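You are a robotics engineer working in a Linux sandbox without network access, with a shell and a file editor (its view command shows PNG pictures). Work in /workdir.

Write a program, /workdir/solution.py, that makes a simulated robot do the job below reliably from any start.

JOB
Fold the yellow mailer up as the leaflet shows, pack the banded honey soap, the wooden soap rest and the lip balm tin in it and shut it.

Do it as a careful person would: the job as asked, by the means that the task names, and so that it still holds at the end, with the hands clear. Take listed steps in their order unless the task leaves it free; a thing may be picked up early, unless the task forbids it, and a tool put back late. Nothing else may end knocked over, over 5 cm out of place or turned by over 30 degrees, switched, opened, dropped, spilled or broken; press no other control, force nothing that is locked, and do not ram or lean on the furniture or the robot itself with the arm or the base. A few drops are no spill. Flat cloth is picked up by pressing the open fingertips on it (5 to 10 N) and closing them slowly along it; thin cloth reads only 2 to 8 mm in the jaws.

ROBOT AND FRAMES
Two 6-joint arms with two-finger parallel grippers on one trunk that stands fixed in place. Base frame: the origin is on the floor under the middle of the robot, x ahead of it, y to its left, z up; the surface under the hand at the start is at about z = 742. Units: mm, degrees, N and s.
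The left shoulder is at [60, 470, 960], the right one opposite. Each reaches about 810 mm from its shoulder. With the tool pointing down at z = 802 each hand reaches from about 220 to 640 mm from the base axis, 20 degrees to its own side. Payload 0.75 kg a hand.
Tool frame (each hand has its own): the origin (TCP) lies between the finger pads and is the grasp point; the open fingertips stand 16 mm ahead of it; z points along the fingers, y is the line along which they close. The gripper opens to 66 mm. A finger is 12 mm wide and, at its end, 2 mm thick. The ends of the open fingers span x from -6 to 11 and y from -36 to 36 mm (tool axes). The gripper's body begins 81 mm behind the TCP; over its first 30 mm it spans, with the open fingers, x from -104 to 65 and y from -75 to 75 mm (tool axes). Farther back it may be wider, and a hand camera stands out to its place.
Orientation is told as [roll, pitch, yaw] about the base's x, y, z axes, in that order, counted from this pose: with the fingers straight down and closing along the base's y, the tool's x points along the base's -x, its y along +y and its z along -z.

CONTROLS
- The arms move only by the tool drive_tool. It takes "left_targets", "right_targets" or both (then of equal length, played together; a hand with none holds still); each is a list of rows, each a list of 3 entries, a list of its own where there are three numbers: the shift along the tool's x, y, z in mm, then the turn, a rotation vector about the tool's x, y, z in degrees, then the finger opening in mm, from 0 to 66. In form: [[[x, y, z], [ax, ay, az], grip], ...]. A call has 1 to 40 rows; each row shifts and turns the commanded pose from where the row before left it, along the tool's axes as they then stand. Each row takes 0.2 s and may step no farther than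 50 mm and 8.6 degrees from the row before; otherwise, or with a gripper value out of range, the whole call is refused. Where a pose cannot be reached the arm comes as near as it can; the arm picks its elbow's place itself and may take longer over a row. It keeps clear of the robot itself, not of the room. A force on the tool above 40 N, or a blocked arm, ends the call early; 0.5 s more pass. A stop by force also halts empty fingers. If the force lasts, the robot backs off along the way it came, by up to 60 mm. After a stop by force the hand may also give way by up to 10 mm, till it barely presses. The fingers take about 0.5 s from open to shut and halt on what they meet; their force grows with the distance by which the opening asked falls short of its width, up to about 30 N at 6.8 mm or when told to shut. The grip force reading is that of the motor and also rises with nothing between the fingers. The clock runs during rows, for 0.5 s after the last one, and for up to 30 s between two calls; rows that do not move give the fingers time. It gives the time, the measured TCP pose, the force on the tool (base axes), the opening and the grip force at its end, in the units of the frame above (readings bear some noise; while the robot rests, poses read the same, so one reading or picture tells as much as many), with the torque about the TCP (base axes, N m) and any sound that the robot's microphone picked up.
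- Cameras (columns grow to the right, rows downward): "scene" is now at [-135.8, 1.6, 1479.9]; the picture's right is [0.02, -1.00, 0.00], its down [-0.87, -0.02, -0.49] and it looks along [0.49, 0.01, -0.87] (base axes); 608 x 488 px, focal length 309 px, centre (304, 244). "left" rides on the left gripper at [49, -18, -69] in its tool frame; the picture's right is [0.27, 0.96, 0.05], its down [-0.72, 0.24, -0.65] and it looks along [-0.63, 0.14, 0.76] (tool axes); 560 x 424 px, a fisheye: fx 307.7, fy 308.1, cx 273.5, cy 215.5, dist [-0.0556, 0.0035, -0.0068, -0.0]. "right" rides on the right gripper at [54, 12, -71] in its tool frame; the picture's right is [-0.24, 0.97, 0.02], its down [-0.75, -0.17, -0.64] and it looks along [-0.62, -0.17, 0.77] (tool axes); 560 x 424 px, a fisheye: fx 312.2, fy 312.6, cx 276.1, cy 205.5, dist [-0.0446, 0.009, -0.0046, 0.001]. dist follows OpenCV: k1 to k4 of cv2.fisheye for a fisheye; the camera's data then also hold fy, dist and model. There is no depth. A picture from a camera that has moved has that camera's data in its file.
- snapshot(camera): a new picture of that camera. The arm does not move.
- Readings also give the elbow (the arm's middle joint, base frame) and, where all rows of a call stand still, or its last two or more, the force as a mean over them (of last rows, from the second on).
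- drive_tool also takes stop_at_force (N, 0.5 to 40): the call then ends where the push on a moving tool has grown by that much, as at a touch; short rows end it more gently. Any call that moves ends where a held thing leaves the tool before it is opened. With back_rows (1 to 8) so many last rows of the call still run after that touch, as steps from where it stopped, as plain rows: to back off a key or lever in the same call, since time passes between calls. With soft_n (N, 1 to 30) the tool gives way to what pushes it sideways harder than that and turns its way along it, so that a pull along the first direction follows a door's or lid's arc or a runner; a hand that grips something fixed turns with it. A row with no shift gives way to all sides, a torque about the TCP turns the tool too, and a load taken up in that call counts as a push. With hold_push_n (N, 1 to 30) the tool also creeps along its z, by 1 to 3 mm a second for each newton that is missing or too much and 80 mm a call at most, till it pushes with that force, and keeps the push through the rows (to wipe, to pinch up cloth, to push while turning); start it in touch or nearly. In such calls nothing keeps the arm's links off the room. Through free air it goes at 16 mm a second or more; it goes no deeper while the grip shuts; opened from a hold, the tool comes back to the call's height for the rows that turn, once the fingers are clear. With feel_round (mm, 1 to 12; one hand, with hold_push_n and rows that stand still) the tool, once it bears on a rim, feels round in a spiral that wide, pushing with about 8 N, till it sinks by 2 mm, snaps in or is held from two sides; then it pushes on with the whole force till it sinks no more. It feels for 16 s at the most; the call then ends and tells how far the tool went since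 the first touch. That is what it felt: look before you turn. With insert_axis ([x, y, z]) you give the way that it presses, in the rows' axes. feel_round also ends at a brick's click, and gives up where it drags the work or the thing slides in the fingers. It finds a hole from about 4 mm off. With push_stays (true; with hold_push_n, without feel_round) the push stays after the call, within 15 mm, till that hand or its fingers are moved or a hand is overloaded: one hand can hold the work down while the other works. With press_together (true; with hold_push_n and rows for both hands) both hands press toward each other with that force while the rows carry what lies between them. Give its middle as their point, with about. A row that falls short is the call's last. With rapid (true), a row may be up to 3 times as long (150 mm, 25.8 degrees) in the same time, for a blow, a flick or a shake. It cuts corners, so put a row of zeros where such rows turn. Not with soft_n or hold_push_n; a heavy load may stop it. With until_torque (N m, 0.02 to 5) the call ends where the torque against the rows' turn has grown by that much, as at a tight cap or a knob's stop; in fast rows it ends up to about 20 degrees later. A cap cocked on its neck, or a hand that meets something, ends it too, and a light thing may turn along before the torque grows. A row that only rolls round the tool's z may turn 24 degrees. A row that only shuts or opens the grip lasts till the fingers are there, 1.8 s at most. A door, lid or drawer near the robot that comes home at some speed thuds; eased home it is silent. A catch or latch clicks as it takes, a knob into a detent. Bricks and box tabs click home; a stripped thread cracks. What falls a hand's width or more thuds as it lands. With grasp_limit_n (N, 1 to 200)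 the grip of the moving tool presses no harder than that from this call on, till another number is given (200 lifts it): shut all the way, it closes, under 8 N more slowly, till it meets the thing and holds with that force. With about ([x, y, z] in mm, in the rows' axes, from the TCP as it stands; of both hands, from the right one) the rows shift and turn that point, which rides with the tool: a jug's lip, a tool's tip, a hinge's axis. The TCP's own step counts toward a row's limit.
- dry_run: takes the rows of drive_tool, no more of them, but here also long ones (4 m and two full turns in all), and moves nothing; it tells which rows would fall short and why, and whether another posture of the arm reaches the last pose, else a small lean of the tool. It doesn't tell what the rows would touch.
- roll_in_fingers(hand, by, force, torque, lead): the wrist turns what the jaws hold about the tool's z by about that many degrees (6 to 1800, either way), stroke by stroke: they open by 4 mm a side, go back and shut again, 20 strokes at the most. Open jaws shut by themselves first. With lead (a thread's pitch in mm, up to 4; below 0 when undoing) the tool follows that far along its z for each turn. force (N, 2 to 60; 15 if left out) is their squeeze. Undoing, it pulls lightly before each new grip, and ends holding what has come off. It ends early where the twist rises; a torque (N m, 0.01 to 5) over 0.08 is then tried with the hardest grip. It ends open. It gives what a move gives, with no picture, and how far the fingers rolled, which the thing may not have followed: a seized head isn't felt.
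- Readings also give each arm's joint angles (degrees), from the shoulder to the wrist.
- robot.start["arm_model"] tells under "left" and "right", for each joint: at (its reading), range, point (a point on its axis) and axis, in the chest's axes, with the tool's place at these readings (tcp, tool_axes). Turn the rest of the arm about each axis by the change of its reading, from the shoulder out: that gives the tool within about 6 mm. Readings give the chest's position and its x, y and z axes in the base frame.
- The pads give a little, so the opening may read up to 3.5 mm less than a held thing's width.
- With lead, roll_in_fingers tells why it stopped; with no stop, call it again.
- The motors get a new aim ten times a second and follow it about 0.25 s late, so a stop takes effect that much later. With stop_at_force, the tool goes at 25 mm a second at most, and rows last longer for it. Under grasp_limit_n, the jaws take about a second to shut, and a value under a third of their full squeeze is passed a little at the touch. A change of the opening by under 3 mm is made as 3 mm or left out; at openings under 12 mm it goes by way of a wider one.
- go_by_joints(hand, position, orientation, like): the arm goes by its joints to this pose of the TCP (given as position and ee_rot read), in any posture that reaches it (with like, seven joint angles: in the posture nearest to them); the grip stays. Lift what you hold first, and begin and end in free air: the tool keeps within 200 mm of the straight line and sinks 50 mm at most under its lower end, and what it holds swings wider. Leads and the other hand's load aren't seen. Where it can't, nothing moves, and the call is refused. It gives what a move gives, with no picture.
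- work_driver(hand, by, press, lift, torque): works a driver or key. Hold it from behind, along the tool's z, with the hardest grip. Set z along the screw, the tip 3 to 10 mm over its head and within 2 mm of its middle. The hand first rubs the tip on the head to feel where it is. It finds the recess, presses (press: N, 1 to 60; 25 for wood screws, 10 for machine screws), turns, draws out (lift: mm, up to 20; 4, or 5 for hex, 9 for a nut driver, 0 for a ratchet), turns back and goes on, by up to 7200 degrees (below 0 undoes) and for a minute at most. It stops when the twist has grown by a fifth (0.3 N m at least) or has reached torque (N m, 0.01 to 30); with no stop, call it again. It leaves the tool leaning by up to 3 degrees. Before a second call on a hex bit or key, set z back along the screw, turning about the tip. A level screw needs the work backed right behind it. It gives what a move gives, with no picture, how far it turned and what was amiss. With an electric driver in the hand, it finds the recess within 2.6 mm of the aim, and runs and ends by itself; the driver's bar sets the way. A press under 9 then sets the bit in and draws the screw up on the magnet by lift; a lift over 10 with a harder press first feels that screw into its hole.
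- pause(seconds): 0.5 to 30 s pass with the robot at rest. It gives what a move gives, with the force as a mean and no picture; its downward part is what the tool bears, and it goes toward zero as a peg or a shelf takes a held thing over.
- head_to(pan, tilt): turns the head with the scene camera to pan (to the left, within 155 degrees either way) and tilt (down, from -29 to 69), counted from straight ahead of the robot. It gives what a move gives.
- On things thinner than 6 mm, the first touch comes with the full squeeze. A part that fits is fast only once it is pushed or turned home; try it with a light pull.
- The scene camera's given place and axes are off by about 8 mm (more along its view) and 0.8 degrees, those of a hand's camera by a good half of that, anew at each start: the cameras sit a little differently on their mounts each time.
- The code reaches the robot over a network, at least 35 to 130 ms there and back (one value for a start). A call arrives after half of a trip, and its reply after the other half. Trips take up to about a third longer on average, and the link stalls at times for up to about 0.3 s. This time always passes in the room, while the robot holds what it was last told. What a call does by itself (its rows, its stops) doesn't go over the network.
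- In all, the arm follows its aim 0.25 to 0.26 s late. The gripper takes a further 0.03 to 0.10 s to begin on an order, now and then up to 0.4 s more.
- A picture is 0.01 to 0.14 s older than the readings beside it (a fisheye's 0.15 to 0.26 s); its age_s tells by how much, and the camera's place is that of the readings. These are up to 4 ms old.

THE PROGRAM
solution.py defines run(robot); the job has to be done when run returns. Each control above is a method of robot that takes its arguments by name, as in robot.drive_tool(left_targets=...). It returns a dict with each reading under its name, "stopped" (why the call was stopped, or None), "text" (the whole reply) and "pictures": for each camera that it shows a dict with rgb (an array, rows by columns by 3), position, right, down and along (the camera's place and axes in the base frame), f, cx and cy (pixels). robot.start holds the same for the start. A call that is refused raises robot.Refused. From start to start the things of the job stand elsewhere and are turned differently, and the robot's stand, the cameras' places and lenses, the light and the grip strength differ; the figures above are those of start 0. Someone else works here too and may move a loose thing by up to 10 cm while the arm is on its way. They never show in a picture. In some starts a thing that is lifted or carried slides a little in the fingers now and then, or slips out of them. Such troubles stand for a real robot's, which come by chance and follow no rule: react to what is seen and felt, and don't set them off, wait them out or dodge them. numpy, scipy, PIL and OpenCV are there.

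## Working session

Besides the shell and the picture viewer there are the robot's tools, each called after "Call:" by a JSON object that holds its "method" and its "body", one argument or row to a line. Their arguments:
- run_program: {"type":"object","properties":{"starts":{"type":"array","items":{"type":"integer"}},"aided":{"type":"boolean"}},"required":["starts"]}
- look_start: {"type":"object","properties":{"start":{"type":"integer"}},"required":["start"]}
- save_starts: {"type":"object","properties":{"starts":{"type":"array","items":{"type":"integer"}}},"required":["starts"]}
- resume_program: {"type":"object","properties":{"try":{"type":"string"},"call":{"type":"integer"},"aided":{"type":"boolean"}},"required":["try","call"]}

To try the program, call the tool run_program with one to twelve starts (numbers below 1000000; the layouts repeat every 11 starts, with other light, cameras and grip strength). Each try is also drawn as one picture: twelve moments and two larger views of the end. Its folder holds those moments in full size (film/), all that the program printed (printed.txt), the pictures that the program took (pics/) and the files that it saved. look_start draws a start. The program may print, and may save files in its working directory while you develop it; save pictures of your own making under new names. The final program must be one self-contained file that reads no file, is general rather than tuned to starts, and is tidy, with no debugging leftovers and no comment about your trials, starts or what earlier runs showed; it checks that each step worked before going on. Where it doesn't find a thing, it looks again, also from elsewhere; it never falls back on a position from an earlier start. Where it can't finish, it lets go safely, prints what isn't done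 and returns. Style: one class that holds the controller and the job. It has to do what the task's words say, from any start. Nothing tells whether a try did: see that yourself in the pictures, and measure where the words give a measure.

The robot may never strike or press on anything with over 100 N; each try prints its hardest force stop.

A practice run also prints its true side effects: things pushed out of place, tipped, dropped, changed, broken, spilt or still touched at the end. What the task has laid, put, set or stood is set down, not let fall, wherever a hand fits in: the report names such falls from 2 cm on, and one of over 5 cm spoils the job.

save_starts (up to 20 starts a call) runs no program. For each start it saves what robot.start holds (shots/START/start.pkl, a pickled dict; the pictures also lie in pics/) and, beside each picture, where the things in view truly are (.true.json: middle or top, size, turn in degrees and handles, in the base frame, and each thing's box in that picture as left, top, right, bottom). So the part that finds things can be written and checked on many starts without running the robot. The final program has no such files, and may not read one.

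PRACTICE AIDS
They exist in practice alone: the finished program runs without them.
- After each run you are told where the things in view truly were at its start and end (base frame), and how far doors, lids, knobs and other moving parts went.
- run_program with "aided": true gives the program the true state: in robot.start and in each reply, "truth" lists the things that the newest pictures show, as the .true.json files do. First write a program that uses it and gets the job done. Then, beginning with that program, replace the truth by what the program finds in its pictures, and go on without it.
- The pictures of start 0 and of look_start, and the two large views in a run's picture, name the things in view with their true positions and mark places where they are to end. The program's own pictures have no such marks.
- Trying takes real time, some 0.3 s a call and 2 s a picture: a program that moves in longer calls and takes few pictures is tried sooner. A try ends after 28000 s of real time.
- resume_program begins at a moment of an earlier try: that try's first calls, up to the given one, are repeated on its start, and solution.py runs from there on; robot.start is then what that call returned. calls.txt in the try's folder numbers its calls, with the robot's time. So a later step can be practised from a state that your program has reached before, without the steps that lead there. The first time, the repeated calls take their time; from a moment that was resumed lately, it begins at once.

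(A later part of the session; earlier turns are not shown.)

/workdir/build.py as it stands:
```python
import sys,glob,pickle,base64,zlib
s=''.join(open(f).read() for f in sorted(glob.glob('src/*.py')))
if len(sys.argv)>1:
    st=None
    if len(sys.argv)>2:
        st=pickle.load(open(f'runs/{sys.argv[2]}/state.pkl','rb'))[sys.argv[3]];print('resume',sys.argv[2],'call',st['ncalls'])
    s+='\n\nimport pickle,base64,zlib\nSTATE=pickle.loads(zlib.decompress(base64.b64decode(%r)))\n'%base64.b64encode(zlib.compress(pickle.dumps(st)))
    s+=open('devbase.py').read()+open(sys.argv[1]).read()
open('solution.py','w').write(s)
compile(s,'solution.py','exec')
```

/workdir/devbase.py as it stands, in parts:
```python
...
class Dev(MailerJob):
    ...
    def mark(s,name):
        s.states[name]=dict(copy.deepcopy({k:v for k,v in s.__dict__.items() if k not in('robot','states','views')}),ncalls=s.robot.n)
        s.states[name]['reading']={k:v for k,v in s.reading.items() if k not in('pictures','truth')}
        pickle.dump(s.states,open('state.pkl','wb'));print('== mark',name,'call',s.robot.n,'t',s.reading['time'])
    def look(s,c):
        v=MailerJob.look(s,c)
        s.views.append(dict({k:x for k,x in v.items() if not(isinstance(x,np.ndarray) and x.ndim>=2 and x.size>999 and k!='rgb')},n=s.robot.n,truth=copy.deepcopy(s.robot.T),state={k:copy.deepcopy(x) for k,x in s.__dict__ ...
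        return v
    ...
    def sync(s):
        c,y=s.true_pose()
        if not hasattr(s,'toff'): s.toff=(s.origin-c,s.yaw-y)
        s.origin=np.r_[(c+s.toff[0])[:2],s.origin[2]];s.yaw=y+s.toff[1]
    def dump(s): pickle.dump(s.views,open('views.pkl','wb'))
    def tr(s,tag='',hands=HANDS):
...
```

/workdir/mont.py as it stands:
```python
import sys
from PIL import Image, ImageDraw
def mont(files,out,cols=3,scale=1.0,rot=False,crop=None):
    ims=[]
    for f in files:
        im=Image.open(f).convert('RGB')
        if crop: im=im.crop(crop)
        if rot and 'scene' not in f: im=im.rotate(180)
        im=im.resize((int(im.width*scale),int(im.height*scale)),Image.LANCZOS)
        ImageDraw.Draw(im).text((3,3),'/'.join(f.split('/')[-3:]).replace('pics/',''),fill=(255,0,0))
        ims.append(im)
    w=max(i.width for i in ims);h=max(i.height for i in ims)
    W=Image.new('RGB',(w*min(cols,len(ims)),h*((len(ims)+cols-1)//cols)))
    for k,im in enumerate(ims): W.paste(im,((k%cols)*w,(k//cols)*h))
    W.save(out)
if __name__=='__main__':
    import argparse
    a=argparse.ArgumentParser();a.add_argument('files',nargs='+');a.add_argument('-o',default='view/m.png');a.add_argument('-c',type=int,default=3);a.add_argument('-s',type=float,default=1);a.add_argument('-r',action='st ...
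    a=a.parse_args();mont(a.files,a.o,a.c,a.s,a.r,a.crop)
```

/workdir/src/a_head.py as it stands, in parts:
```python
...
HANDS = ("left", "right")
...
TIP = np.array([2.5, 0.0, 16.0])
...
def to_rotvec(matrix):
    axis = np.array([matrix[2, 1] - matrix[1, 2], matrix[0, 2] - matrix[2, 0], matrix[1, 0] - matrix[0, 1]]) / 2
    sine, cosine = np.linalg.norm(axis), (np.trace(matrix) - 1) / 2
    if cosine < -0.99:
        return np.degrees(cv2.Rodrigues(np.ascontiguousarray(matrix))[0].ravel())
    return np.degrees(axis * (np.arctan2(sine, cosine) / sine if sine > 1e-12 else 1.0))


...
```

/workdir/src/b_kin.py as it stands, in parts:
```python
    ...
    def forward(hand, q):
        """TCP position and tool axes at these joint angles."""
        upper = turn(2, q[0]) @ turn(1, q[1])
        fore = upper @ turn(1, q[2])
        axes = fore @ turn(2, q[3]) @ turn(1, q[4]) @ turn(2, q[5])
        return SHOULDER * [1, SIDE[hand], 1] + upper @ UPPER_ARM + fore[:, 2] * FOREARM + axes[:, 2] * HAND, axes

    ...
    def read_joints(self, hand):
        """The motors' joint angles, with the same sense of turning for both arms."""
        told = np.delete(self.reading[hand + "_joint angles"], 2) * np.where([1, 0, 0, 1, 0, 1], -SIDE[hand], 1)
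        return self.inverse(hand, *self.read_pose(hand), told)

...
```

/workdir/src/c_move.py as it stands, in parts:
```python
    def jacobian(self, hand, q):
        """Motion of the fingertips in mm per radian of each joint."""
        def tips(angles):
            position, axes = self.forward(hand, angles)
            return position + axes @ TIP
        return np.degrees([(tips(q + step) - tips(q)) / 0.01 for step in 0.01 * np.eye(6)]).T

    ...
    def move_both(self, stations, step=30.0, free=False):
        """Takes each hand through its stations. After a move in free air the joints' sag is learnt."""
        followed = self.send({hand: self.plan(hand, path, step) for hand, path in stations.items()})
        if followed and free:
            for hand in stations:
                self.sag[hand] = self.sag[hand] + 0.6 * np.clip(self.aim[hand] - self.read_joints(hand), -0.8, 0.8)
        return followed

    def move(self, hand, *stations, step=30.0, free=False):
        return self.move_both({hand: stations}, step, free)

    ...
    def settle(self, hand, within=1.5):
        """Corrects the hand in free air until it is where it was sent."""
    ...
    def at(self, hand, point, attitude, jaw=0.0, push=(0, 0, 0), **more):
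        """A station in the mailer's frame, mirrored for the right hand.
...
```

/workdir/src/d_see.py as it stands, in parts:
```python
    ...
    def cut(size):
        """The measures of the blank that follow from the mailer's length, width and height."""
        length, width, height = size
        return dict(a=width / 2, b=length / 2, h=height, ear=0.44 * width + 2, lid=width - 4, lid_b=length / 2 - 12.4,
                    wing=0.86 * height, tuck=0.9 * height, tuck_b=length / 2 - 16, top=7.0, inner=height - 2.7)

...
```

Call:
{"method": "resume_program", "body": {
  "try": "005_start3",
  "call": 30,
  "aided": true
}}

```text
start 3: the program ran to its end; ended at 156 s after 39 calls; force stops 0; side effects: gift is still touched; picture: runs/006_start3/film.png
truly, at the start (base frame, mm): yellow mailer middle [354.0, 41.0, 741.0], turned -91.0 degrees; banded honey soap middle [450.0, 353.0, 751.0], turned -13.0 degrees; yellow mailer inside top [359.0, 41.0, 742.0], turned -91.0 degrees; wooden soap rest middle [540.0, -209.0, 747.0], turned -3.0 degrees; lip balm tin middle [330.0, -267.0, 748.0], turned -117.0 degrees; yellow mailer right inner wall middle [353.0, -140.0, 741.0], turned to 0.0 degrees (shut 90.0, open 0.0); yellow mailer right wall top middle [353.0, -110.0, 741.0], turned to 0.0 degrees (shut 90.0, open 0.0); yellow mailer right outer wall middle [353.0, -80.0, 741.0], turned to -0.0 degrees (shut 90.0, open 0.0); yellow mailer right front ear middle [271.0, -73.0, 741.0], turned to -0.0 degrees (shut 90.0, open 0.0); yellow mailer right back ear middle [435.0, -75.0, 741.0], turned to 0.0 degrees (shut 90.0, open 0.0); yellow mailer left outer wall middle [356.0, 161.0, 741.0], turned to -0.0 degrees (shut 90.0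, open 0.0); yellow mailer left wall top middle [356.0, 191.0, 741.0], turned to 0.0 degrees (shut 90.0, open 0.0); yellow mailer left front ear middle [274.0, 156.0, 741.0], turned to -0.0 degrees (shut 90.0, open 0.0); yellow mailer left inner wall middle [356.0, 221.0, 741.0], turned to 0.0 degrees (shut 90.0, open 0.0); yellow mailer front wall middle [271.0, 42.0, 741.0], turned to 0.0 degrees (shut 90.0, open 0.0); yellow mailer left back ear middle [438.0, 154.0, 741.0], turned to 0.0 degrees (shut 90.0, open 0.0)
truly, at the end (base frame, mm): yellow mailer middle [431.0, 30.0, 741.0], turned -90.0 degrees; banded honey soap middle [450.0, 353.0, 751.0], turned -13.0 degrees; yellow mailer inside top [436.0, 30.0, 742.0], turned -90.0 degrees; wooden soap rest middle [540.0, -209.0, 747.0], turned -3.0 degrees; lip balm tin middle [330.0, -267.0, 748.0], turned -117.0 degrees; yellow mailer right outer wall middle [432.0, -90.0, 741.0], turned to 0.0 degrees (shut 90.0, open 0.0); yellow mailer front wall middle [348.0, 30.0, 741.0], turned to 0.2 degrees (shut 90.0, open 0.0); yellow mailer left front ear middle [349.0, 144.0, 741.0], turned to 0.0 degrees (shut 90.0, open 0.0); yellow mailer right back ear middle [514.0, -84.0, 741.0], turned to 0.1 degrees (shut 90.0, open 0.0); yellow mailer right wall top middle [432.0, -120.0, 741.0], turned to 0.2 degrees (shut 90.0, open 0.0); yellow mailer back wall middle [515.0, 31.0, 741.0], turned to 0.0 degrees (shut 90.0, open 0.0); yellow mailer left outer wall middle [431.0, 151.0, 741.0], turned to 0.3 degrees (shut 90.0, open 0.0); yellow mailer right front ear middle [350.0, -84.0, 741.0], turned to 0.0 degrees (shut 90.0, open 0.0); yellow mailer right inner wall middle [432.0, -150.0, 741.0], turned to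 -0.0 degrees (shut 90.0, open 0.0); yellow mailer left wall top middle [431.0, 181.0, 741.0], turned to 0.2 degrees (shut 90.0, open 0.0); yellow mailer left inner wall middle [431.0, 211.0, 741.0], turned to -0.0 degrees (shut 90.0, open 0.0)
truly, parts that move: yellow mailer right inner wall turns from 90 (shut) to 0 (open) degrees: 0 at the start, 0 to 0 on the way, -0 at the end; yellow mailer right wall top turns from 90 (shut) to 0 (open) degrees: 0 at the start, 0 to 0.2 on the way, 0.2 at the end; yellow mailer right outer wall turns from 90 (shut) to 0 (open) degrees: -0 at the start, -0 to -0 on the way, 0 at the end; yellow mailer right front ear turns from 90 (shut) to 0 (open) degrees: -0 at the start, -0 to -0 on the way, 0 at the end; yellow mailer right back ear turns from 90 (shut) to 0 (open) degrees: 0 at the start, 0 to 0.1 on the way, 0.1 at the end; yellow mailer left outer wall turns from 90 (shut) to 0 (open) degrees: -0 at the start, -0 to 0.3 on the way, 0.3 at the end; yellow mailer left wall top turns from 90 (shut) to 0 (open) degrees: 0 at the start, 0 to 0.2 on the way, 0.2 at the end; yellow mailer left front ear turns from 90 (shut) to 0 (open) degrees: -0 at the start, -0 to -0 on the way, 0 at the end
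```

```bash
cd /workdir && ./p
```

```text
## /workdir/runs/006_start3
32 press: L[-2.3 118.7 4.9] m[-2.3 -0.4 -0.1] F[-4.5 4.8 16.4] R[-3. -117.7 6.3] m[-3. 1.3 1.3] F[-3.7 -3.2 16.4] box[5.6 -2.2 1.6] y-1.0 t0 
33 drag: L[-0.8 118.8 5. ] m[-0.8 -0.3 0. ] F[-1.5 1.6 8.9] R[-12.2 -106.9 6.2] m[-12.2 12.2 1.2] F[-9.9 -2.9 15.7] box[-7.2 1.8 1.6] y-4.0 t0 
34 drag: L[-7.4 114. 4.6] m[-7.4 -5.1 -0.4] F[-5.9 3.6 13.1] R[1.1 -117. 6.5] m[1.1 2.1 1.5] F[3.7 3.7 5.1] box[-3.4 -4.2 1.6] y2.0 t0 
35 up: L[-0.9 119.6 59.1] m[-0.9 0.5 -0.9] F[0.1 -0.6 -1.5] R[-2.2 -118.4 57.3] m[-2.2 0.7 -2.7] F[0.7 -0.2 -1.5] box[-2.4 -4.2 1.6] y1.0 t0 
36 hold: R[14.4 -56.1 7.9] m[-0.6 3.9 2.9] F[-5.5 -6.2 21.7] box[6.5 -1.5 1.6] y-1.0 t0 
38 above: L[-86.7 45.4 20.9] m[0.9 -0.5 -0.3] F[0.7 -1.8 -1.2] box[6.5 -1.5 1.6] y-1.0 t0 
39 down: L[-86.9 46.2 13.9] m[0.7 0.2 1.7] F[-3.1 3.1 6.3] box[6.5 -1.5 1.6] y-1.0 t0 
40 touch: L[-78.4 45.6 13.8] m[0.2 -0.4 1.5] F[-3.2 3.2 1.7] box[6.5 -1.5 1.6] y-1.0 t0 
42 5: L[-74.9 45.6 19.6] m[2.5 -0.3 2.3] F[-1.5 -0.4 -1.6] box[6.5 -1.5 1.6] y-1.0 t0 
43 10: L[-72.8 45.3 24.3] m[3. -0.7 2.7] F[-0.3 -0.7 -1.5] box[6.5 -1.5 1.6] y-1.0 t0 
44 20: L[-69.2 45.5 31. ] m[2.4 -0.5 1.5] F[-0.3 -0.1 -2.3] box[6.6 -0.5 1.6] y-1.0 t0 
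45 30: L[-61.7 45.7 36.8] m[2. -0.3 2. ] F[0.9 0.7 -1.7] box[6.6 -0.5 1.6] y-1.0 t0 
46 45: L[-50.9 45.1 43. ] m[2.3 -0.9 2.6] F[0.3 -1. -1.4] box[6.6 -0.5 1.6] y-1.0 t0 
48 back: L[-63.1 45.8 19.7] m[0.9 -0.2 0.2] F[0.5 -0.4 0.9] box[6.6 -0.5 1.6] y-1.0 t0 
49 30: L[-60.1 45.2 31.2] m[-0.8 -0.8 -1.1] F[0.1 -0.4 -1.3] box[6.6 -0.5 1.6] y-1.0 t0 
50 60: L[-46.3 45.9 45. ] m[-1.3 -0.1 -1.5] F[-0.7 0.8 -1.5] box[6.6 -0.5 1.6] y-1.0 t0 
51 75: L[-37.2 45.1 49.8] m[-1.6 -0.9 -0.6] F[-1.1 2.3 -0.9] box[6.6 -0.5 1.6] y-1.0 t0 
52 90: L[-27.5 45.3 51.4] m[-1.9 -0.6 -0.4] F[-1.1 2.9 1.3] box[6.6 -0.5 1.6] y-1.0 t0 
54 back: L[-58.5 45.2 32.2] m[0.8 -0.8 -0.1] F[1.2 0.2 1. ] box[6.6 -0.5 1.6] y-1.0 t0 
55 60: L[-44.2 44.5 35.1] m[-1.1 -0.5 -0.2] F[-2. 1.9 0.7] box[6.6 -0.5 1.6] y-1.0 t0 
56 90: L[-27.8 44.8 39.5] m[-4.3 -0.2 -1. ] F[-4.5 5.4 1.3] box[6.6 -0.5 1.6] y-1.0 t0 
57 105: L[-19.3 44. 39.9] m[-5.9 -1. 0.7] F[-8.2 9. 3.8] box[8.5 -1.5 1.6] y-1.0 t0 
58 120: L[-10.9 40.7 39.4] m[-6.9 -4.3 4.1] F[-9.9 11.2 6.3] box[12.4 -4.7 1.6] y-1.0 t0 
61 back: L[-43.6 44.9 33.8] m[-0.6 -0.1 -1.5] F[2.8 -2.6 -0.3] box[12.4 -4.7 1.6] y-1.0 t0 
62 wait: L[-43.6 44.9 33.8] m[-0.5 -0.1 -1.5] F[2.3 -3.2 -1.2] box[12.4 -4.7 1.6] y-1.0 t0 
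63 90: L[-25.3 45.2 39.5] m[-1.8 0.2 -1. ] F[-2.7 1.8 0.1] box[12.4 -4.7 1.6] y-1.0 t0 
64 120: L[-7.3 43.3 39.3] m[-3.3 -1.7 3.9] F[-9.6 13.5 5.7] box[14.4 -6.7 1.6] y-1.0 t0 
65 135: L[-2.1 38.8 34.6] m[-6.1 -6.2 5.5] F[-12.1 14.4 9.8] box[17.3 -8.9 1.6] y-2.0 t0 
66 150: L[3.3 34.1 28.5] m[-7. -10.9 7.5] F[-13. 13.9 10.2] box[20.2 -12. 1.6] y-2.0 t0 
68 back: L[-42.8 46. 33.9] m[0.3 1. -1.5] F[1.3 -2.8 -1.9] box[20.2 -12. 1.6] y-2.0 t0 
69 wait: L[-42.8 46.1 34. ] m[0.3 1.1 -1.4] F[2. -2.8 -1.2] box[20.2 -12. 1.6] y-2.0 t0 
== mark front call 69 t 155.8
. 
```

```bash
cd /workdir && ls runs/006_start3/pics/*.png | tail -8; python3 mont.py $(ls runs/006_start3/pics/*.png | tail -6 | sed -n '1p;2p;5p') -r -s 1.1
```

```text
runs/006_start3/pics/054_left.png
runs/006_start3/pics/061_left.png
runs/006_start3/pics/068_left.png
runs/006_start3/pics/075_left.png
runs/006_start3/pics/076_scene.png
runs/006_start3/pics/084_left.png
```

View /workdir/view/m.png

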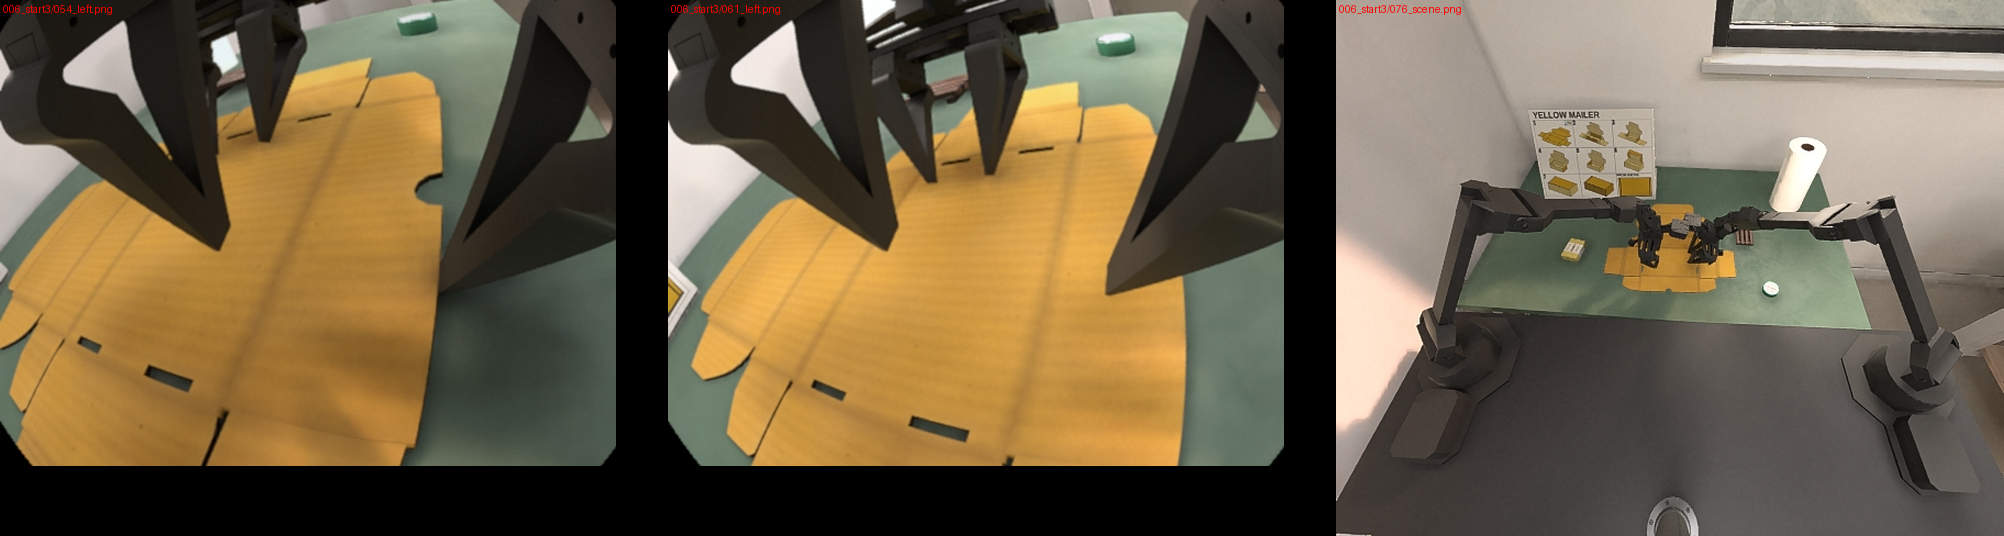

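```bash
cd /workdir && python3 - <<'E'
s=open('devbase.py').read()
s=s.replace('''    def dump(s)''','''    def je(s,h):
        q=s.read_joints(h);Jp=s.jacobian(h,q);R=s.forward(h,q)[1]
        ax=np.array([to_rotvec(s.forward(h,q+d)[1]@R.T) for d in np.eye(6)])
        tau=Jp.T@np.array(s.reading[h+'_wrist_force'])/1000+ax@(np.array(s.reading[h+'_moment'])-np.cross(R@TIP/1000,s.reading[h+'_wrist_force']))
        print('      je',np.array2string(s.command[h]-q-s.sag[h],precision=2),'tau',np.array2string(-tau,precision=2))
    def dump(s)''')
open('devbase.py','w').write(s)
E
cat > e3.py <<'E'
def arc(r,ang): return r*np.cos(np.radians(ang)),r*np.sin(np.radians(ang))
def experiment(J):
    J.sync();c=J.cut(J.size);a,b,H=c['a'],c['b'],c['h']
    att=(0,20,-90)
    J.move_both({h:[J.at(h,(0,b+25,60),att,grip=40)] for h in HANDS},free=True)
    J.move_both({h:[J.at(h,(0,b+25,15),att,step=15),J.at(h,(0,b+25,5),att),dict(push=(0,0,-2),wait=1)] for h in HANDS},step=4);J.tr('press')
    J.origin=J.origin+[65,0,0]
    J.move_both({h:[J.at(h,(0,b+25,5),att,push=(0,0,-2))] for h in HANDS},step=8);J.tr('drag');J.je('left');J.je('right')
    J.move_both({h:[dict(push=(0,0,0)),J.at(h,(0,b+25,60),att)] for h in HANDS},step=10);J.tr('up');J.sync()
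    J.mark('moved')
    h='right';att=(0,30,60)
    J.move(h,J.at(h,(15,70,60),att,grip=0),J.at(h,(15,70,15),att,step=15),J.at(h,(15,70,6),att,step=4),dict(push=(0,0,-14),wait=1));J.tr('hold',[h]);J.je(h)
    h='left';att=(20,10,-90);v=55
    def P(r,ang,**k):
        du,z=arc(r,ang);return J.at(h,(-a-du,v,z+1.5),att,jaw=-33,**k)
    J.move(h,J.at(h,(-a-H-8,v,50),att,jaw=-33,grip=66),J.at(h,(-a-H-8,v,10),att,jaw=-33,step=10),free=True);J.settle(h);J.tr('above',[h])
    J.mark('above')
    J.move(h,J.at(h,(-a-H-8,v,1),att,jaw=-33,step=3));J.tr('down',[h])
    for d in (2,6,10):
        J.move(h,J.at(h,(-a-H+d,v,0),att,jaw=-33,step=2));J.tr('touch',[h]);J.je(h)
    J.look(h)
    for r,ang in ((H-10,3),(H-10,6),(H-10,10),(H-10,20),(H-12,30),(H-15,45)):
        J.move(h,P(r,ang),step=3);J.tr(ang,[h])
    J.look(h)
    if J.robot.T['front wall']['now']<10: return
    J.move(h,P(H-15,30),P(H-15,10),step=5);J.tr('back',[h])
    for ang in (30,60,75,90):
        J.move(h,P(H-15,ang),step=5);J.tr(ang,[h])
    J.look(h)
    J.move(h,P(H-15,60),P(H-15,30),step=5);J.tr('back',[h])
    for ang in (60,90,105,120):
        J.move(h,P(H-15,ang),step=5);J.tr(ang,[h])
    J.look(h);J.look('scene')
    J.move(h,P(H-15,90),P(H-15,60),step=5);J.tr('back',[h])
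    J.reading=J.robot.pause(seconds=10);J.tr('wait',[h])
    for ang in (90,120,135,150):
        J.move(h,P(H-15,ang),step=5);J.tr(ang,[h])
    J.look(h)
    J.move(h,P(H-15,120),P(H-15,90),P(H-15,60),step=5);J.tr('back',[h])
    J.reading=J.robot.pause(seconds=10);J.tr('wait',[h])
    J.mark('front')
E
python3 build.py e3.py 005_start3 survey
```

```text
resume 005_start3 call 30
```

Call:
{"method": "resume_program", "body": {
  "try": "005_start3",
  "call": 30,
  "aided": true
}}

```text
start 3: the program ran to its end; ended at 113 s after 19 calls; force stops 0; side effects: gift is still touched; picture: runs/007_start3/film.png
truly, at the start (base frame, mm): yellow mailer middle [354.0, 41.0, 741.0], turned -91.0 degrees; banded honey soap middle [450.0, 353.0, 751.0], turned -13.0 degrees; yellow mailer inside top [359.0, 41.0, 742.0], turned -91.0 degrees; wooden soap rest middle [540.0, -209.0, 747.0], turned -3.0 degrees; lip balm tin middle [330.0, -267.0, 748.0], turned -117.0 degrees; yellow mailer right inner wall middle [353.0, -140.0, 741.0], turned to 0.0 degrees (shut 90.0, open 0.0); yellow mailer right wall top middle [353.0, -110.0, 741.0], turned to 0.0 degrees (shut 90.0, open 0.0); yellow mailer right outer wall middle [353.0, -80.0, 741.0], turned to -0.0 degrees (shut 90.0, open 0.0); yellow mailer right front ear middle [271.0, -73.0, 741.0], turned to -0.0 degrees (shut 90.0, open 0.0); yellow mailer right back ear middle [435.0, -75.0, 741.0], turned to 0.0 degrees (shut 90.0, open 0.0); yellow mailer left outer wall middle [356.0, 161.0, 741.0], turned to -0.0 degrees (shut 90.0, open 0.0); yellow mailer left wall top middle [356.0, 191.0, 741.0], turned to 0.0 degrees (shut 90.0, open 0.0); yellow mailer left front ear middle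 [274.0, 156.0, 741.0], turned to -0.0 degrees (shut 90.0, open 0.0); yellow mailer left inner wall middle [356.0, 221.0, 741.0], turned to 0.0 degrees (shut 90.0, open 0.0); yellow mailer front wall middle [271.0, 42.0, 741.0], turned to 0.0 degrees (shut 90.0, open 0.0); yellow mailer left back ear middle [438.0, 154.0, 741.0], turned to 0.0 degrees (shut 90.0, open 0.0)
truly, at the end (base frame, mm): yellow mailer middle [408.0, 46.0, 741.0], turned -93.0 degrees; banded honey soap middle [450.0, 353.0, 751.0], turned -13.0 degrees; yellow mailer inside top [412.0, 46.0, 742.0], turned -93.0 degrees; wooden soap rest middle [540.0, -209.0, 747.0], turned -3.0 degrees; lip balm tin middle [330.0, -267.0, 748.0], turned -117.0 degrees; yellow mailer right outer wall middle [402.0, -74.0, 741.0], turned to 0.0 degrees (shut 90.0, open 0.0); yellow mailer right wall top middle [401.0, -104.0, 741.0], turned to 0.1 degrees (shut 90.0, open 0.0); yellow mailer front wall middle [325.0, 50.0, 741.0], turned to 1.3 degrees (shut 90.0, open 0.0); yellow mailer right back ear middle [484.0, -72.0, 741.0], turned to 0.0 degrees (shut 90.0, open 0.0); yellow mailer left front ear middle [332.0, 164.0, 741.0], turned to 0.0 degrees (shut 90.0, open 0.0); yellow mailer right inner wall middle [399.0, -134.0, 741.0], turned to -0.0 degrees (shut 90.0, open 0.0); yellow mailer right front ear middle [321.0, -64.0, 741.0], turned to 0.0 degrees (shut 90.0, open 0.0); yellow mailer back wall middle [491.0, 42.0, 741.0], turned to 0.0 degrees (shut 90.0, open 0.0); yellow mailer left outer wall middle [414.0, 166.0, 741.0], turned to 0.0 degrees (shut 90.0, open 0.0); yellow mailer left wall top middle [415.0, 197.0, 741.0], turned to 0.1 degrees (shut 90.0, open 0.0); yellow mailer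 right lid wing middle [568.0, -63.0, 741.0], turned to 0.0 degrees (shut 90.0, open 0.0)
truly, parts that move: yellow mailer right inner wall turns from 90 (shut) to 0 (open) degrees: 0 at the start, 0 to 0 on the way, -0 at the end; yellow mailer right wall top turns from 90 (shut) to 0 (open) degrees: 0 at the start, 0 to 0.1 on the way, 0.1 at the end; yellow mailer right outer wall turns from 90 (shut) to 0 (open) degrees: -0 at the start, -0 to -0 on the way, 0 at the end; yellow mailer right front ear turns from 90 (shut) to 0 (open) degrees: -0 at the start, -0 to -0 on the way, 0 at the end; yellow mailer right back ear turns from 90 (shut) to 0 (open) degrees: 0 at the start, 0 to 0 on the way, 0 at the end; yellow mailer left outer wall turns from 90 (shut) to 0 (open) degrees: -0 at the start, -0 to -0 on the way, 0 at the end; yellow mailer left wall top turns from 90 (shut) to 0 (open) degrees: 0 at the start, 0 to 0.1 on the way, 0.1 at the end; yellow mailer left front ear turns from 90 (shut) to 0 (open) degrees: -0 at the start, -0 to -0 on the way, 0 at the end
```

```bash
cd /workdir && ./p
```

```text
## /workdir/runs/007_start3
32 press: L[-2.1 119. 5.1] m[-2.1 -0.1 0.1] F[-3.5 3.5 10.7] R[-2.4 -117.7 6.5] m[-2.4 1.3 1.5] F[-3.4 -4.1 10.8] box[5.6 -2.2 1.6] y-1.0 t0 
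33 drag: L[-2.4 115.7 5.2] m[-2.4 -3.4 0.2] F[-4.1 1.9 5.5] R[-9. -110. 6.4] m[-9. 9. 1.4] F[-6.2 -2.7 9.6] box[-9.4 0.8 1.6] y-2.0 t0 
 je [0.64 0.77 0.35 -0.51 -0.46 1.04] tau [0.53 1.86 -0.3 0.08 -0.59 0.01]
 je [-1.51 1.01 0.13 0.07 -0.13 -0.87] tau [-1.44 3.79 0.26 -0.44 -1.06 -0.04]
34 up: L[-0.6 118.9 58.2] m[-0.6 -0.2 -1.8] F[0.6 0.6 -1.7] R[0.1 -120.6 55.2] m[0.1 -1.5 -4.8] F[0.3 0.5 -1.7] box[-8.4 0.8 1.6] y-2.0 t0 
== mark moved call 34 t 88.0
35 hold: R[14.1 -67.3 6.3] m[-0.9 2.7 0.3] F[-1.9 -3. 20.7] box[6.6 -0.1 1.6] y-1.0 t0 
 je [-0.13 2.34 0.97 -0.61 -0.11 0.01] tau [0.15 10.88 4.98 -0.93 -0.11 0.04]
37 above: L[-87.4 55. 21.4] m[0.2 -1. 0.1] F[1.6 -1.9 -1.7] box[6.6 -0.1 1.6] y-1.0 t0 
== mark above call 37 t 101.2
38 down: L[-86. 56.9 13.6] m[1.6 1. 1.4] F[-3.2 2.5 7.2] box[6.6 -0.1 1.6] y-1.0 t0 
39 touch: L[-80.1 51.6 13.6] m[-2.5 -4.4 2.4] F[-6.1 5.6 8.4] box[6.6 -0.1 1.6] y-1.0 t0 
 je [0.65 0.89 0.14 0.73 -0.92 -0.93] tau [0.92 2.05 -1.47 0.22 -0.85 -0.06]
40 touch: L[-78.9 50.8 13.6] m[-5.3 -5.2 2.3] F[-6.5 6.3 8.3] box[6.6 -0.1 1.6] y-1.0 t0 
 je [1.02 0.97 -0.02 0.7 -0.88 -0.86] tau [0.93 1.8 -1.87 0.26 -1.01 -0.07]
41 touch: L[-78.7 50.7 13.4] m[-9.2 -5.3 2.1] F[-8.3 5.9 8.8] box[6.6 -0.1 1.6] y-1.0 t0 
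 je [1.41 1.14 -0.31 1.03 -0.85 -0.9 ] tau [1.71 1.87 -2.03 0.38 -0.97 -0.07]
43 3: L[-76.8 52.4 13.9] m[-7.2 -3.5 -1.1] F[-2.9 0.2 -1.7] box[7.6 -0.1 1.6] y-1.0 t0 
44 6: L[-76.2 52.7 14.7] m[-6.8 -3.3 -2.6] F[-3.1 0.7 -2.5] box[7.6 -0.1 1.6] y-1.0 t0 
45 10: L[-66.9 56.5 21.4] m[2. 0.5 1. ] F[0.3 -0.5 -2.1] box[8.6 -0.1 1.6] y-2.0 t0 fw=1
46 20: L[-66. 55.2 28.4] m[0.9 -0.8 0.6] F[0.5 0.6 -2.6] box[8.6 -0.1 1.6] y-2.0 t0 fw=1
47 30: L[-61.3 55. 34.3] m[0.6 -1. 0.6] F[-0.4 0.2 -2.7] box[8.6 -0.1 1.6] y-2.0 t0 fw=1
48 45: L[-52.7 55.3 40.4] m[0.5 -0.7 0.1] F[-0.2 -0. -2.2] box[8.6 -0.1 1.6] y-2.0 t0 fw=1
. 
```

```bash
cd /workdir && cat > e3.py <<'E'
def arc(r,ang): return r*np.cos(np.radians(ang)),r*np.sin(np.radians(ang))
def experiment(J):
    c=J.cut(J.size);a,b,H=c['a'],c['b'],c['h']
    h='left';v=55
    def P(r,ang,**k):
        du,z=arc(r,ang);return J.at(h,(-a-du,v,z+1.5),att,jaw=-33,**k)
    for att,d in (((20,10,-105),10),((20,10,-105),18),((20,0,-90),18),((10,0,-90),18),((20,20,-110),25)):
        J.sync();print(att,d)
        J.move(h,J.at(h,(-a-H-8,v,12),att,jaw=-33,step=10),free=True);J.settle(h)
        J.move(h,J.at(h,(-a-H-8,v,1),att,jaw=-33,step=3),J.at(h,(-a-H+d,v,0),att,jaw=-33,step=3));J.tr('touch',[h])
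        for r,ang in ((H-d,3),(H-d,6),(H-d,10),(H-d,20),(H-d,30)):
            J.move(h,P(r,ang),step=3);J.tr(ang,[h])
        if J.robot.T['front wall']['now']>10: break
    else: return
    J.look(h)
    J.move(h,P(H-5,30),P(H-5,10),P(H-15,10),step=5);J.tr('back',[h])
    for ang in (30,60,75,90):
        J.move(h,P(H-15,ang),step=5);J.tr(ang,[h])
    J.look(h)
    J.move(h,P(H-15,60),P(H-15,30),step=5);J.tr('back',[h])
    for ang in (60,90,105,120):
        J.move(h,P(H-15,ang),step=5);J.tr(ang,[h])
    J.look(h);J.look('scene')
    J.move(h,P(H-15,90),P(H-15,60),step=5);J.tr('back',[h])
    J.reading=J.robot.pause(seconds=10);J.tr('wait',[h])
    for ang in (90,120,135,150):
        J.move(h,P(H-15,ang),step=5);J.tr(ang,[h])
    J.look(h)
    J.move(h,P(H-15,120),P(H-15,90),P(H-15,60),step=5);J.tr('back',[h])
    J.reading=J.robot.pause(seconds=10);J.tr('wait',[h])
    J.mark('front')
E
python3 build.py e3.py 007_start3 above
```

```text
resume 007_start3 call 37
```

Call:
{"method": "resume_program", "body": {
  "try": "007_start3",
  "call": 37,
  "aided": true
}}

```text
start 3: the program ran to its end; ended at 153 s after 37 calls; force stops 0; side effects: gift is still touched; picture: runs/008_start3/film.png
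truly, at the start (base frame, mm): yellow mailer middle [354.0, 41.0, 741.0], turned -91.0 degrees; banded honey soap middle [450.0, 353.0, 751.0], turned -13.0 degrees; yellow mailer inside top [359.0, 41.0, 742.0], turned -91.0 degrees; wooden soap rest middle [540.0, -209.0, 747.0], turned -3.0 degrees; lip balm tin middle [330.0, -267.0, 748.0], turned -117.0 degrees; yellow mailer right inner wall middle [353.0, -140.0, 741.0], turned to 0.0 degrees (shut 90.0, open 0.0); yellow mailer right wall top middle [353.0, -110.0, 741.0], turned to 0.0 degrees (shut 90.0, open 0.0); yellow mailer right outer wall middle [353.0, -80.0, 741.0], turned to -0.0 degrees (shut 90.0, open 0.0); yellow mailer right front ear middle [271.0, -73.0, 741.0], turned to -0.0 degrees (shut 90.0, open 0.0); yellow mailer right back ear middle [435.0, -75.0, 741.0], turned to 0.0 degrees (shut 90.0, open 0.0); yellow mailer left outer wall middle [356.0, 161.0, 741.0], turned to -0.0 degrees (shut 90.0, open 0.0); yellow mailer left wall top middle [356.0, 191.0, 741.0], turned to 0.0 degrees (shut 90.0, open 0.0); yellow mailer left front ear middle [274.0, 156.0, 741.0], turned to -0.0 degrees (shut 90.0, open 0.0); yellow mailer left inner wall middle [356.0, 221.0, 741.0], turned to 0.0 degrees (shut 90.0, open 0.0); yellow mailer front wall middle [271.0, 42.0, 741.0], turned to 0.0 degrees (shut 90.0, open 0.0); yellow mailer left back ear middle [438.0, 154.0, 741.0], turned to 0.0 degrees (shut 90.0, open 0.0)
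truly, at the end (base frame, mm): yellow mailer middle [444.0, 40.0, 741.0], turned -113.0 degrees; banded honey soap middle [450.0, 353.0, 751.0], turned -13.0 degrees; yellow mailer inside top [448.0, 39.0, 742.0], turned -113.0 degrees; wooden soap rest middle [540.0, -209.0, 747.0], turned -3.0 degrees; lip balm tin middle [330.0, -267.0, 748.0], turned -117.0 degrees; yellow mailer right outer wall middle [397.0, -70.0, 741.0], turned to 0.0 degrees (shut 90.0, open 0.0); yellow mailer front wall middle [368.0, 73.0, 741.0], turned to 1.0 degrees (shut 90.0, open 0.0); yellow mailer right wall top middle [385.0, -98.0, 741.0], turned to 0.1 degrees (shut 90.0, open 0.0); yellow mailer right back ear middle [474.0, -97.0, 741.0], turned to 0.1 degrees (shut 90.0, open 0.0); yellow mailer left front ear middle [414.0, 178.0, 741.0], turned to 0.0 degrees (shut 90.0, open 0.0); yellow mailer right inner wall middle [373.0, -125.0, 741.0], turned to -0.0 degrees (shut 90.0, open 0.0); yellow mailer right front ear middle [324.0, -32.0, 741.0], turned to 0.0 degrees (shut 90.0, open 0.0); yellow mailer back wall middle [521.0, 7.0, 741.0], turned to 0.0 degrees (shut 90.0, open 0.0); yellow mailer left outer wall middle [492.0, 151.0, 741.0], turned to 0.0 degrees (shut 90.0, open 0.0); yellow mailer left wall top middle [504.0, 179.0, 741.0], turned to 0.1 degrees (shut 90.0, open 0.0); yellow mailer right lid wing middle [556.0, -118.0, 741.0], turned to 0.1 degrees (shut 90.0, open 0.0)
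truly, parts that move: yellow mailer right inner wall turns from 90 (shut) to 0 (open) degrees: 0 at the start, 0 to 0 on the way, -0 at the end; yellow mailer right wall top turns from 90 (shut) to 0 (open) degrees: 0 at the start, 0 to 0.1 on the way, 0.1 at the end; yellow mailer right outer wall turns from 90 (shut) to 0 (open) degrees: -0 at the start, -0 to 0.1 on the way, 0 at the end; yellow mailer right front ear turns from 90 (shut) to 0 (open) degrees: -0 at the start, -0 to -0 on the way, 0 at the end; yellow mailer right back ear turns from 90 (shut) to 0 (open) degrees: 0 at the start, 0 to 0.1 on the way, 0.1 at the end; yellow mailer left outer wall turns from 90 (shut) to 0 (open) degrees: -0 at the start, -0 to -0 on the way, 0 at the end; yellow mailer left wall top turns from 90 (shut) to 0 (open) degrees: 0 at the start, 0 to 0.1 on the way, 0.1 at the end; yellow mailer left front ear turns from 90 (shut) to 0 (open) degrees: -0 at the start, -0 to -0 on the way, 0 at the end
```

```bash
cd /workdir && ./p; tail -3 runs/007_start3/calls.txt
```

```text
## /workdir/runs/008_start3
(20, 10, -105) 10
40 touch: L[-82.9 42.7 13.9] m[-12. -4.8 1.6] F[-11.6 10.4 15.5] box[5.6 -2.1 1.6] y-1.0 t0 
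41 3: L[-79.1 43.8 15.9] m[-8.2 -3.8 -0.2] F[-3.1 -0.7 -1.2] box[7.6 -2.1 1.6] y-2.0 t0 
42 6: L[-70.1 46.9 20.2] m[0.6 -0.6 1.8] F[0.7 -0.6 -2.2] box[7.6 -2.1 1.6] y-2.0 t0 
43 10: L[-70. 46.6 22.5] m[0.2 -0.9 1. ] F[0. -0.9 -2.2] box[7.6 -2.1 1.6] y-2.0 t0 
44 20: L[-69.3 46.2 29.9] m[-1.1 -1.3 1. ] F[0.5 -0.4 -1.7] box[7.6 -2.1 1.6] y-2.0 t0 
45 30: L[-66.6 46.4 35.9] m[-1.6 -1.1 0.1] F[-0.8 -0.1 -1.7] box[7.6 -2.1 1.6] y-2.0 t0 
(20, 10, -105) 18
47 touch: L[-80.1 41.8 13.6] m[-17.2 -5.7 1.3] F[-12.9 10.3 14.2] box[6.7 -2. 1.6] y-1.0 t0 
48 3: L[-68.7 43.3 17.1] m[-5.8 -4.2 1.4] F[-3.1 0.6 1.2] box[13.6 -1.8 1.6] y-5.0 t0 
49 6: L[-63.7 46.8 18. ] m[-1. -0.7 0.4] F[0.2 -0.5 -1.9] box[13.6 -1.8 1.6] y-5.0 t0 
50 10: L[-63.2 47.3 20. ] m[-0.9 -0.3 -0.1] F[0.1 -0.8 -2.3] box[13.6 -1.8 1.6] y-5.0 t0 
51 20: L[-62.1 46.7 25.7] m[-1.4 -0.8 -0.4] F[0.2 0.8 -2.1] box[13.6 -1.8 1.6] y-5.0 t0 
52 30: L[-59.6 46.7 31.6] m[-1.6 -0.9 -0.2] F[0.3 -0.5 -1.5] box[13.6 -1.8 1.6] y-5.0 t0 
(20, 0, -90) 18
54 touch: L[-75.7 48.7 12.1] m[-14.2 -6.3 0.8] F[-11.8 6.6 11.2] box[7.8 -1.4 1.6] y-2.0 t0 
55 3: L[-75.5 49. 12.3] m[-13.9 -6. -2.4] F[-6.2 0.8 0.5] box[7.8 -1.4 1.6] y-3.0 t0 
56 6: L[-71.6 52. 12.7] m[-10.2 -3. -3.8] F[-3.7 1.9 -2.4] box[10.8 -1.1 1.6] y-4.0 t0 
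57 10: L[-70.9 52.2 14.6] m[-9.9 -2.8 -4.4] F[-4.1 0.5 -3.4] box[10.8 -1.1 1.6] y-4.0 t0 fw=2
58 20: L[-59.5 54.2 25.8] m[-0.1 -0.8 0.7] F[1.1 0.6 -1.8] box[11.7 -1. 1.6] y-4.0 t0 fw=1
59 30: L[-58.7 53.8 31.3] m[-2. -1.2 0.5] F[-0.7 0.6 -1.5] box[11.7 -1. 1.6] y-4.0 t0 fw=1
(10, 0, -90) 18
62 touch: L[-74.8 52. 5.4] m[-14.7 -3. -0.3] F[-14.1 9.5 13.3] box[8. -2. 1.6] y-2.0 t0 fw=1
63 3: L[-69.9 54.9 6.3] m[-9.9 -0.1 -2.8] F[-5.3 2.8 -2. ] box[11. -1.5 1.6] y-4.0 t0 fw=2
64 6: L[-69.8 55. 6.4] m[-9.9 0. -4.6] F[-4.9 2.2 -1.8] box[11. -1.5 1.6] y-4.0 t0 fw=2
65 10: L[-69.4 55.1 7. ] m[-9.9 0.1 -6.5] F[-5.5 3.3 -3.3] box[11. -1.5 1.6] y-4.0 t0 fw=2
66 20: L[-67.3 56.3 11.1] m[-9.4 1.3 -8.4] F[-4. 1.6 -4.6] box[11.9 -1.4 1.6] y-5.0 t0 fw=7
67 30: L[-64.8 56.7 16.8] m[-9.6 1.7 -8.4] F[-0.1 0.7 -3.9] box[14.1 -2.1 1.6] y-6.0 t0 fw=3
(20, 20, -110) 25
69 touch: L[-66.3 37.6 16.7] m[-9.2 -8.7 2.5] F[-11.8 5.8 12.6] box[19.3 -0.6 1.6] y-8.0 t0 
70 3: L[-64. 40.2 17. ] m[-6.9 -6.1 -0.1] F[-2.6 -1. -1.4] box[20.5 -1.3 1.6] y-9.0 t0 
71 6: L[-63.7 41.7 17.1] m[-6.8 -4.5 -1.6] F[-2.5 -0.2 -2.8] box[20.5 -1.3 1.6] y-9.0 t0 
72 10: L[-63.6 41.8 18.1] m[-7. -4.5 -2.7] F[-2.4 0. -2.3] box[20.5 -1.3 1.6] y-9.0 t0 fw=1
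73 20: L[-55.8 45.2 26.4] m[-0.4 -1.1 0.8] F[-0.6 -0.5 -2.1] box[20.5 -1.3 1.6] y-9.0 t0 fw=1
74 30: L[-54.6 44.9 30.5] m[-1.4 -1.4 0.3] F[-0.5 -0.5 -2.3] box[20.5 -1.3 1.6] y-9.0 t0 fw=1
. 
47 111.4 s drive_tool
48 112.8 s drive_tool
49 112.9 s snapshot
```

```bash
cd /workdir
cat > e3.py <<'E'
def arc(r,ang): return r*np.cos(np.radians(ang)),r*np.sin(np.radians(ang))
def experiment(J):
    c=J.cut(J.size);a,b,H=c['a'],c['b'],c['h'];v=28
    att=(4,0,-90)
    J.move('left',J.at('left',(-a-H-8,v,50),att,jaw=-33,grip=66),free=True)
    h='right';att=(0,35,-90)
    J.move(h,J.at(h,(40,-10,60),att,grip=0),J.at(h,(40,-10,15),att,step=15),J.at(h,(40,-10,7),att,step=4),dict(push=(0,0,-20),wait=1));J.tr('hold',[h]);J.je(h)
    h='left'
    def P(r,ang,**k):
        du,z=arc(r,ang);return J.at(h,(-a-du,v,z+1.5),att,jaw=-33,**k)
    J.mark('held')
    for att,f in (((4,0,-90),8),((4,0,-90),14),((10,0,-90),14),((10,0,-90),20)):
        J.sync();print(att,f)
        J.move(h,J.at(h,(-a-H-6,v,12),att,jaw=-33,step=10),free=True);J.settle(h)
        J.move(h,J.at(h,(-a-H-6,v,1),att,jaw=-33,step=3),J.at(h,(-a-H,v,0),att,jaw=-33,step=3),dict(push=(f,0,0)));J.tr('touch',[h]);J.je(h)
        for ang in (3,6,10,15,20,30):
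            du,z=arc(f,ang);tu,tz=arc(2.5,90-ang)
            J.move(h,P(H,ang,push=(du+tu,0,tz-z)),step=3);J.tr(ang,[h])
        if J.robot.T['front wall']['now']>10: break
    else: return
    J.look(h)
    J.move(h,P(H+8,30),P(H+8,3),step=5);J.tr('back',[h])
    J.mark('lifted')
    att=(20,0,-90)
    J.move(h,P(H+8,3),P(H-5,5),P(H-12,15),step=5);J.tr('under',[h])
    for ang in (30,60,75,90):
        J.move(h,P(H-15,ang),step=5);J.tr(ang,[h])
    J.look(h)
    J.move(h,P(H-15,60),P(H-10,30),step=5);J.tr('back',[h])
    J.reading=J.robot.pause(seconds=10);J.tr('wait',[h])
    h='right';at2=(0,35,-90)
    J.move(h,dict(push=(0,0,0)),J.at(h,(40,-10,20),at2),J.at(h,(40,80,20),at2,step=15),J.at(h,(40,80,7),at2,step=4),dict(push=(0,0,-20),wait=1));J.tr('hold',[h]);J.sync()
    h='left'
    for ang in (60,90,105,120):
        J.move(h,P(H-15,ang),step=5);J.tr(ang,[h])
    J.look(h);J.look('scene')
    J.move(h,P(H-15,90),P(H-15,60),step=5);J.tr('back',[h])
    J.reading=J.robot.pause(seconds=10);J.tr('wait',[h])
    for ang in (90,120,135,150):
        J.move(h,P(H-15,ang),step=5);J.tr(ang,[h])
    J.look(h)
    J.move(h,P(H-15,120),P(H-15,90),P(H-15,60),step=5);J.tr('back',[h])
    J.reading=J.robot.pause(seconds=10);J.tr('wait',[h])
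    J.mark('front')
E
python3 build.py e3.py 007_start3 moved
```

```text
resume 007_start3 call 34
```

Call:
{"method": "resume_program", "body": {
  "try": "007_start3",
  "call": 34,
  "aided": true
}}

```text
start 3: the program ran to its end; ended at 137 s after 41 calls; force stops 0; side effects: gift is still touched; picture: runs/009_start3/film.png
truly, at the start (base frame, mm): yellow mailer middle [354.0, 41.0, 741.0], turned -91.0 degrees; banded honey soap middle [450.0, 353.0, 751.0], turned -13.0 degrees; yellow mailer inside top [359.0, 41.0, 742.0], turned -91.0 degrees; wooden soap rest middle [540.0, -209.0, 747.0], turned -3.0 degrees; lip balm tin middle [330.0, -267.0, 748.0], turned -117.0 degrees; yellow mailer right inner wall middle [353.0, -140.0, 741.0], turned to 0.0 degrees (shut 90.0, open 0.0); yellow mailer right wall top middle [353.0, -110.0, 741.0], turned to 0.0 degrees (shut 90.0, open 0.0); yellow mailer right outer wall middle [353.0, -80.0, 741.0], turned to -0.0 degrees (shut 90.0, open 0.0); yellow mailer right front ear middle [271.0, -73.0, 741.0], turned to -0.0 degrees (shut 90.0, open 0.0); yellow mailer right back ear middle [435.0, -75.0, 741.0], turned to 0.0 degrees (shut 90.0, open 0.0); yellow mailer left outer wall middle [356.0, 161.0, 741.0], turned to -0.0 degrees (shut 90.0, open 0.0); yellow mailer left wall top middle [356.0, 191.0, 741.0], turned to 0.0 degrees (shut 90.0, open 0.0); yellow mailer left front ear middle [274.0, 156.0, 741.0], turned to -0.0 degrees (shut 90.0, open 0.0); yellow mailer left inner wall middle [356.0, 221.0, 741.0], turned to 0.0 degrees (shut 90.0, open 0.0); yellow mailer front wall middle [271.0, 42.0, 741.0], turned to 0.0 degrees (shut 90.0, open 0.0); yellow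 mailer left back ear middle [438.0, 154.0, 741.0], turned to 0.0 degrees (shut 90.0, open 0.0)
truly, at the end (base frame, mm): yellow mailer middle [410.0, 44.0, 741.0], turned -91.0 degrees; banded honey soap middle [450.0, 353.0, 751.0], turned -13.0 degrees; yellow mailer inside top [415.0, 44.0, 742.0], turned -91.0 degrees; wooden soap rest middle [540.0, -209.0, 747.0], turned -3.0 degrees; lip balm tin middle [330.0, -267.0, 748.0], turned -117.0 degrees; yellow mailer back wall middle [494.0, 42.0, 741.0], turned to 0.0 degrees (shut 90.0, open 0.0); yellow mailer front wall middle [327.0, 45.0, 741.0], turned to 0.8 degrees (shut 90.0, open 0.0); yellow mailer left front ear middle [330.0, 159.0, 741.0], turned to 0.0 degrees (shut 90.0, open 0.0); yellow mailer left outer wall middle [412.0, 164.0, 741.0], turned to 0.1 degrees (shut 90.0, open 0.0); yellow mailer left back ear middle [494.0, 157.0, 741.0], turned to 0.1 degrees (shut 90.0, open 0.0); yellow mailer right back ear middle [491.0, -72.0, 741.0], turned to 0.1 degrees (shut 90.0, open 0.0); yellow mailer lid middle [575.0, 41.0, 741.0], turned to -0.0 degrees (shut 90.0, open 0.0); yellow mailer right outer wall middle [408.0, -77.0, 741.0], turned to 0.1 degrees (shut 90.0, open 0.0); yellow mailer left wall top middle [413.0, 194.0, 741.0], turned to 0.1 degrees (shut 90.0, open 0.0); yellow mailer right front ear middle [327.0, -69.0, 741.0], turned to 0.0 degrees (shut 90.0, open 0.0); yellow mailer right wall top middle [408.0, -107.0, 741.0], turned to 0.1 degrees (shut 90.0, open 0.0)
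truly, parts that move: yellow mailer right inner wall turns from 90 (shut) to 0 (open) degrees: 0 at the start, 0 to 0 on the way, -0 at the end; yellow mailer right wall top turns from 90 (shut) to 0 (open) degrees: 0 at the start, 0 to 0.1 on the way, 0.1 at the end; yellow mailer right outer wall turns from 90 (shut) to 0 (open) degrees: -0 at the start, -0 to 0.1 on the way, 0.1 at the end; yellow mailer right front ear turns from 90 (shut) to 0 (open) degrees: -0 at the start, -0 to -0 on the way, 0 at the end; yellow mailer right back ear turns from 90 (shut) to 0 (open) degrees: 0 at the start, 0 to 0.1 on the way, 0.1 at the end; yellow mailer left outer wall turns from 90 (shut) to 0 (open) degrees: -0 at the start, -0 to 0.1 on the way, 0.1 at the end; yellow mailer left wall top turns from 90 (shut) to 0 (open) degrees: 0 at the start, 0 to 0.1 on the way, 0.1 at the end; yellow mailer left front ear turns from 90 (shut) to 0 (open) degrees: -0 at the start, -0 to -0 on the way, 0 at the end
```

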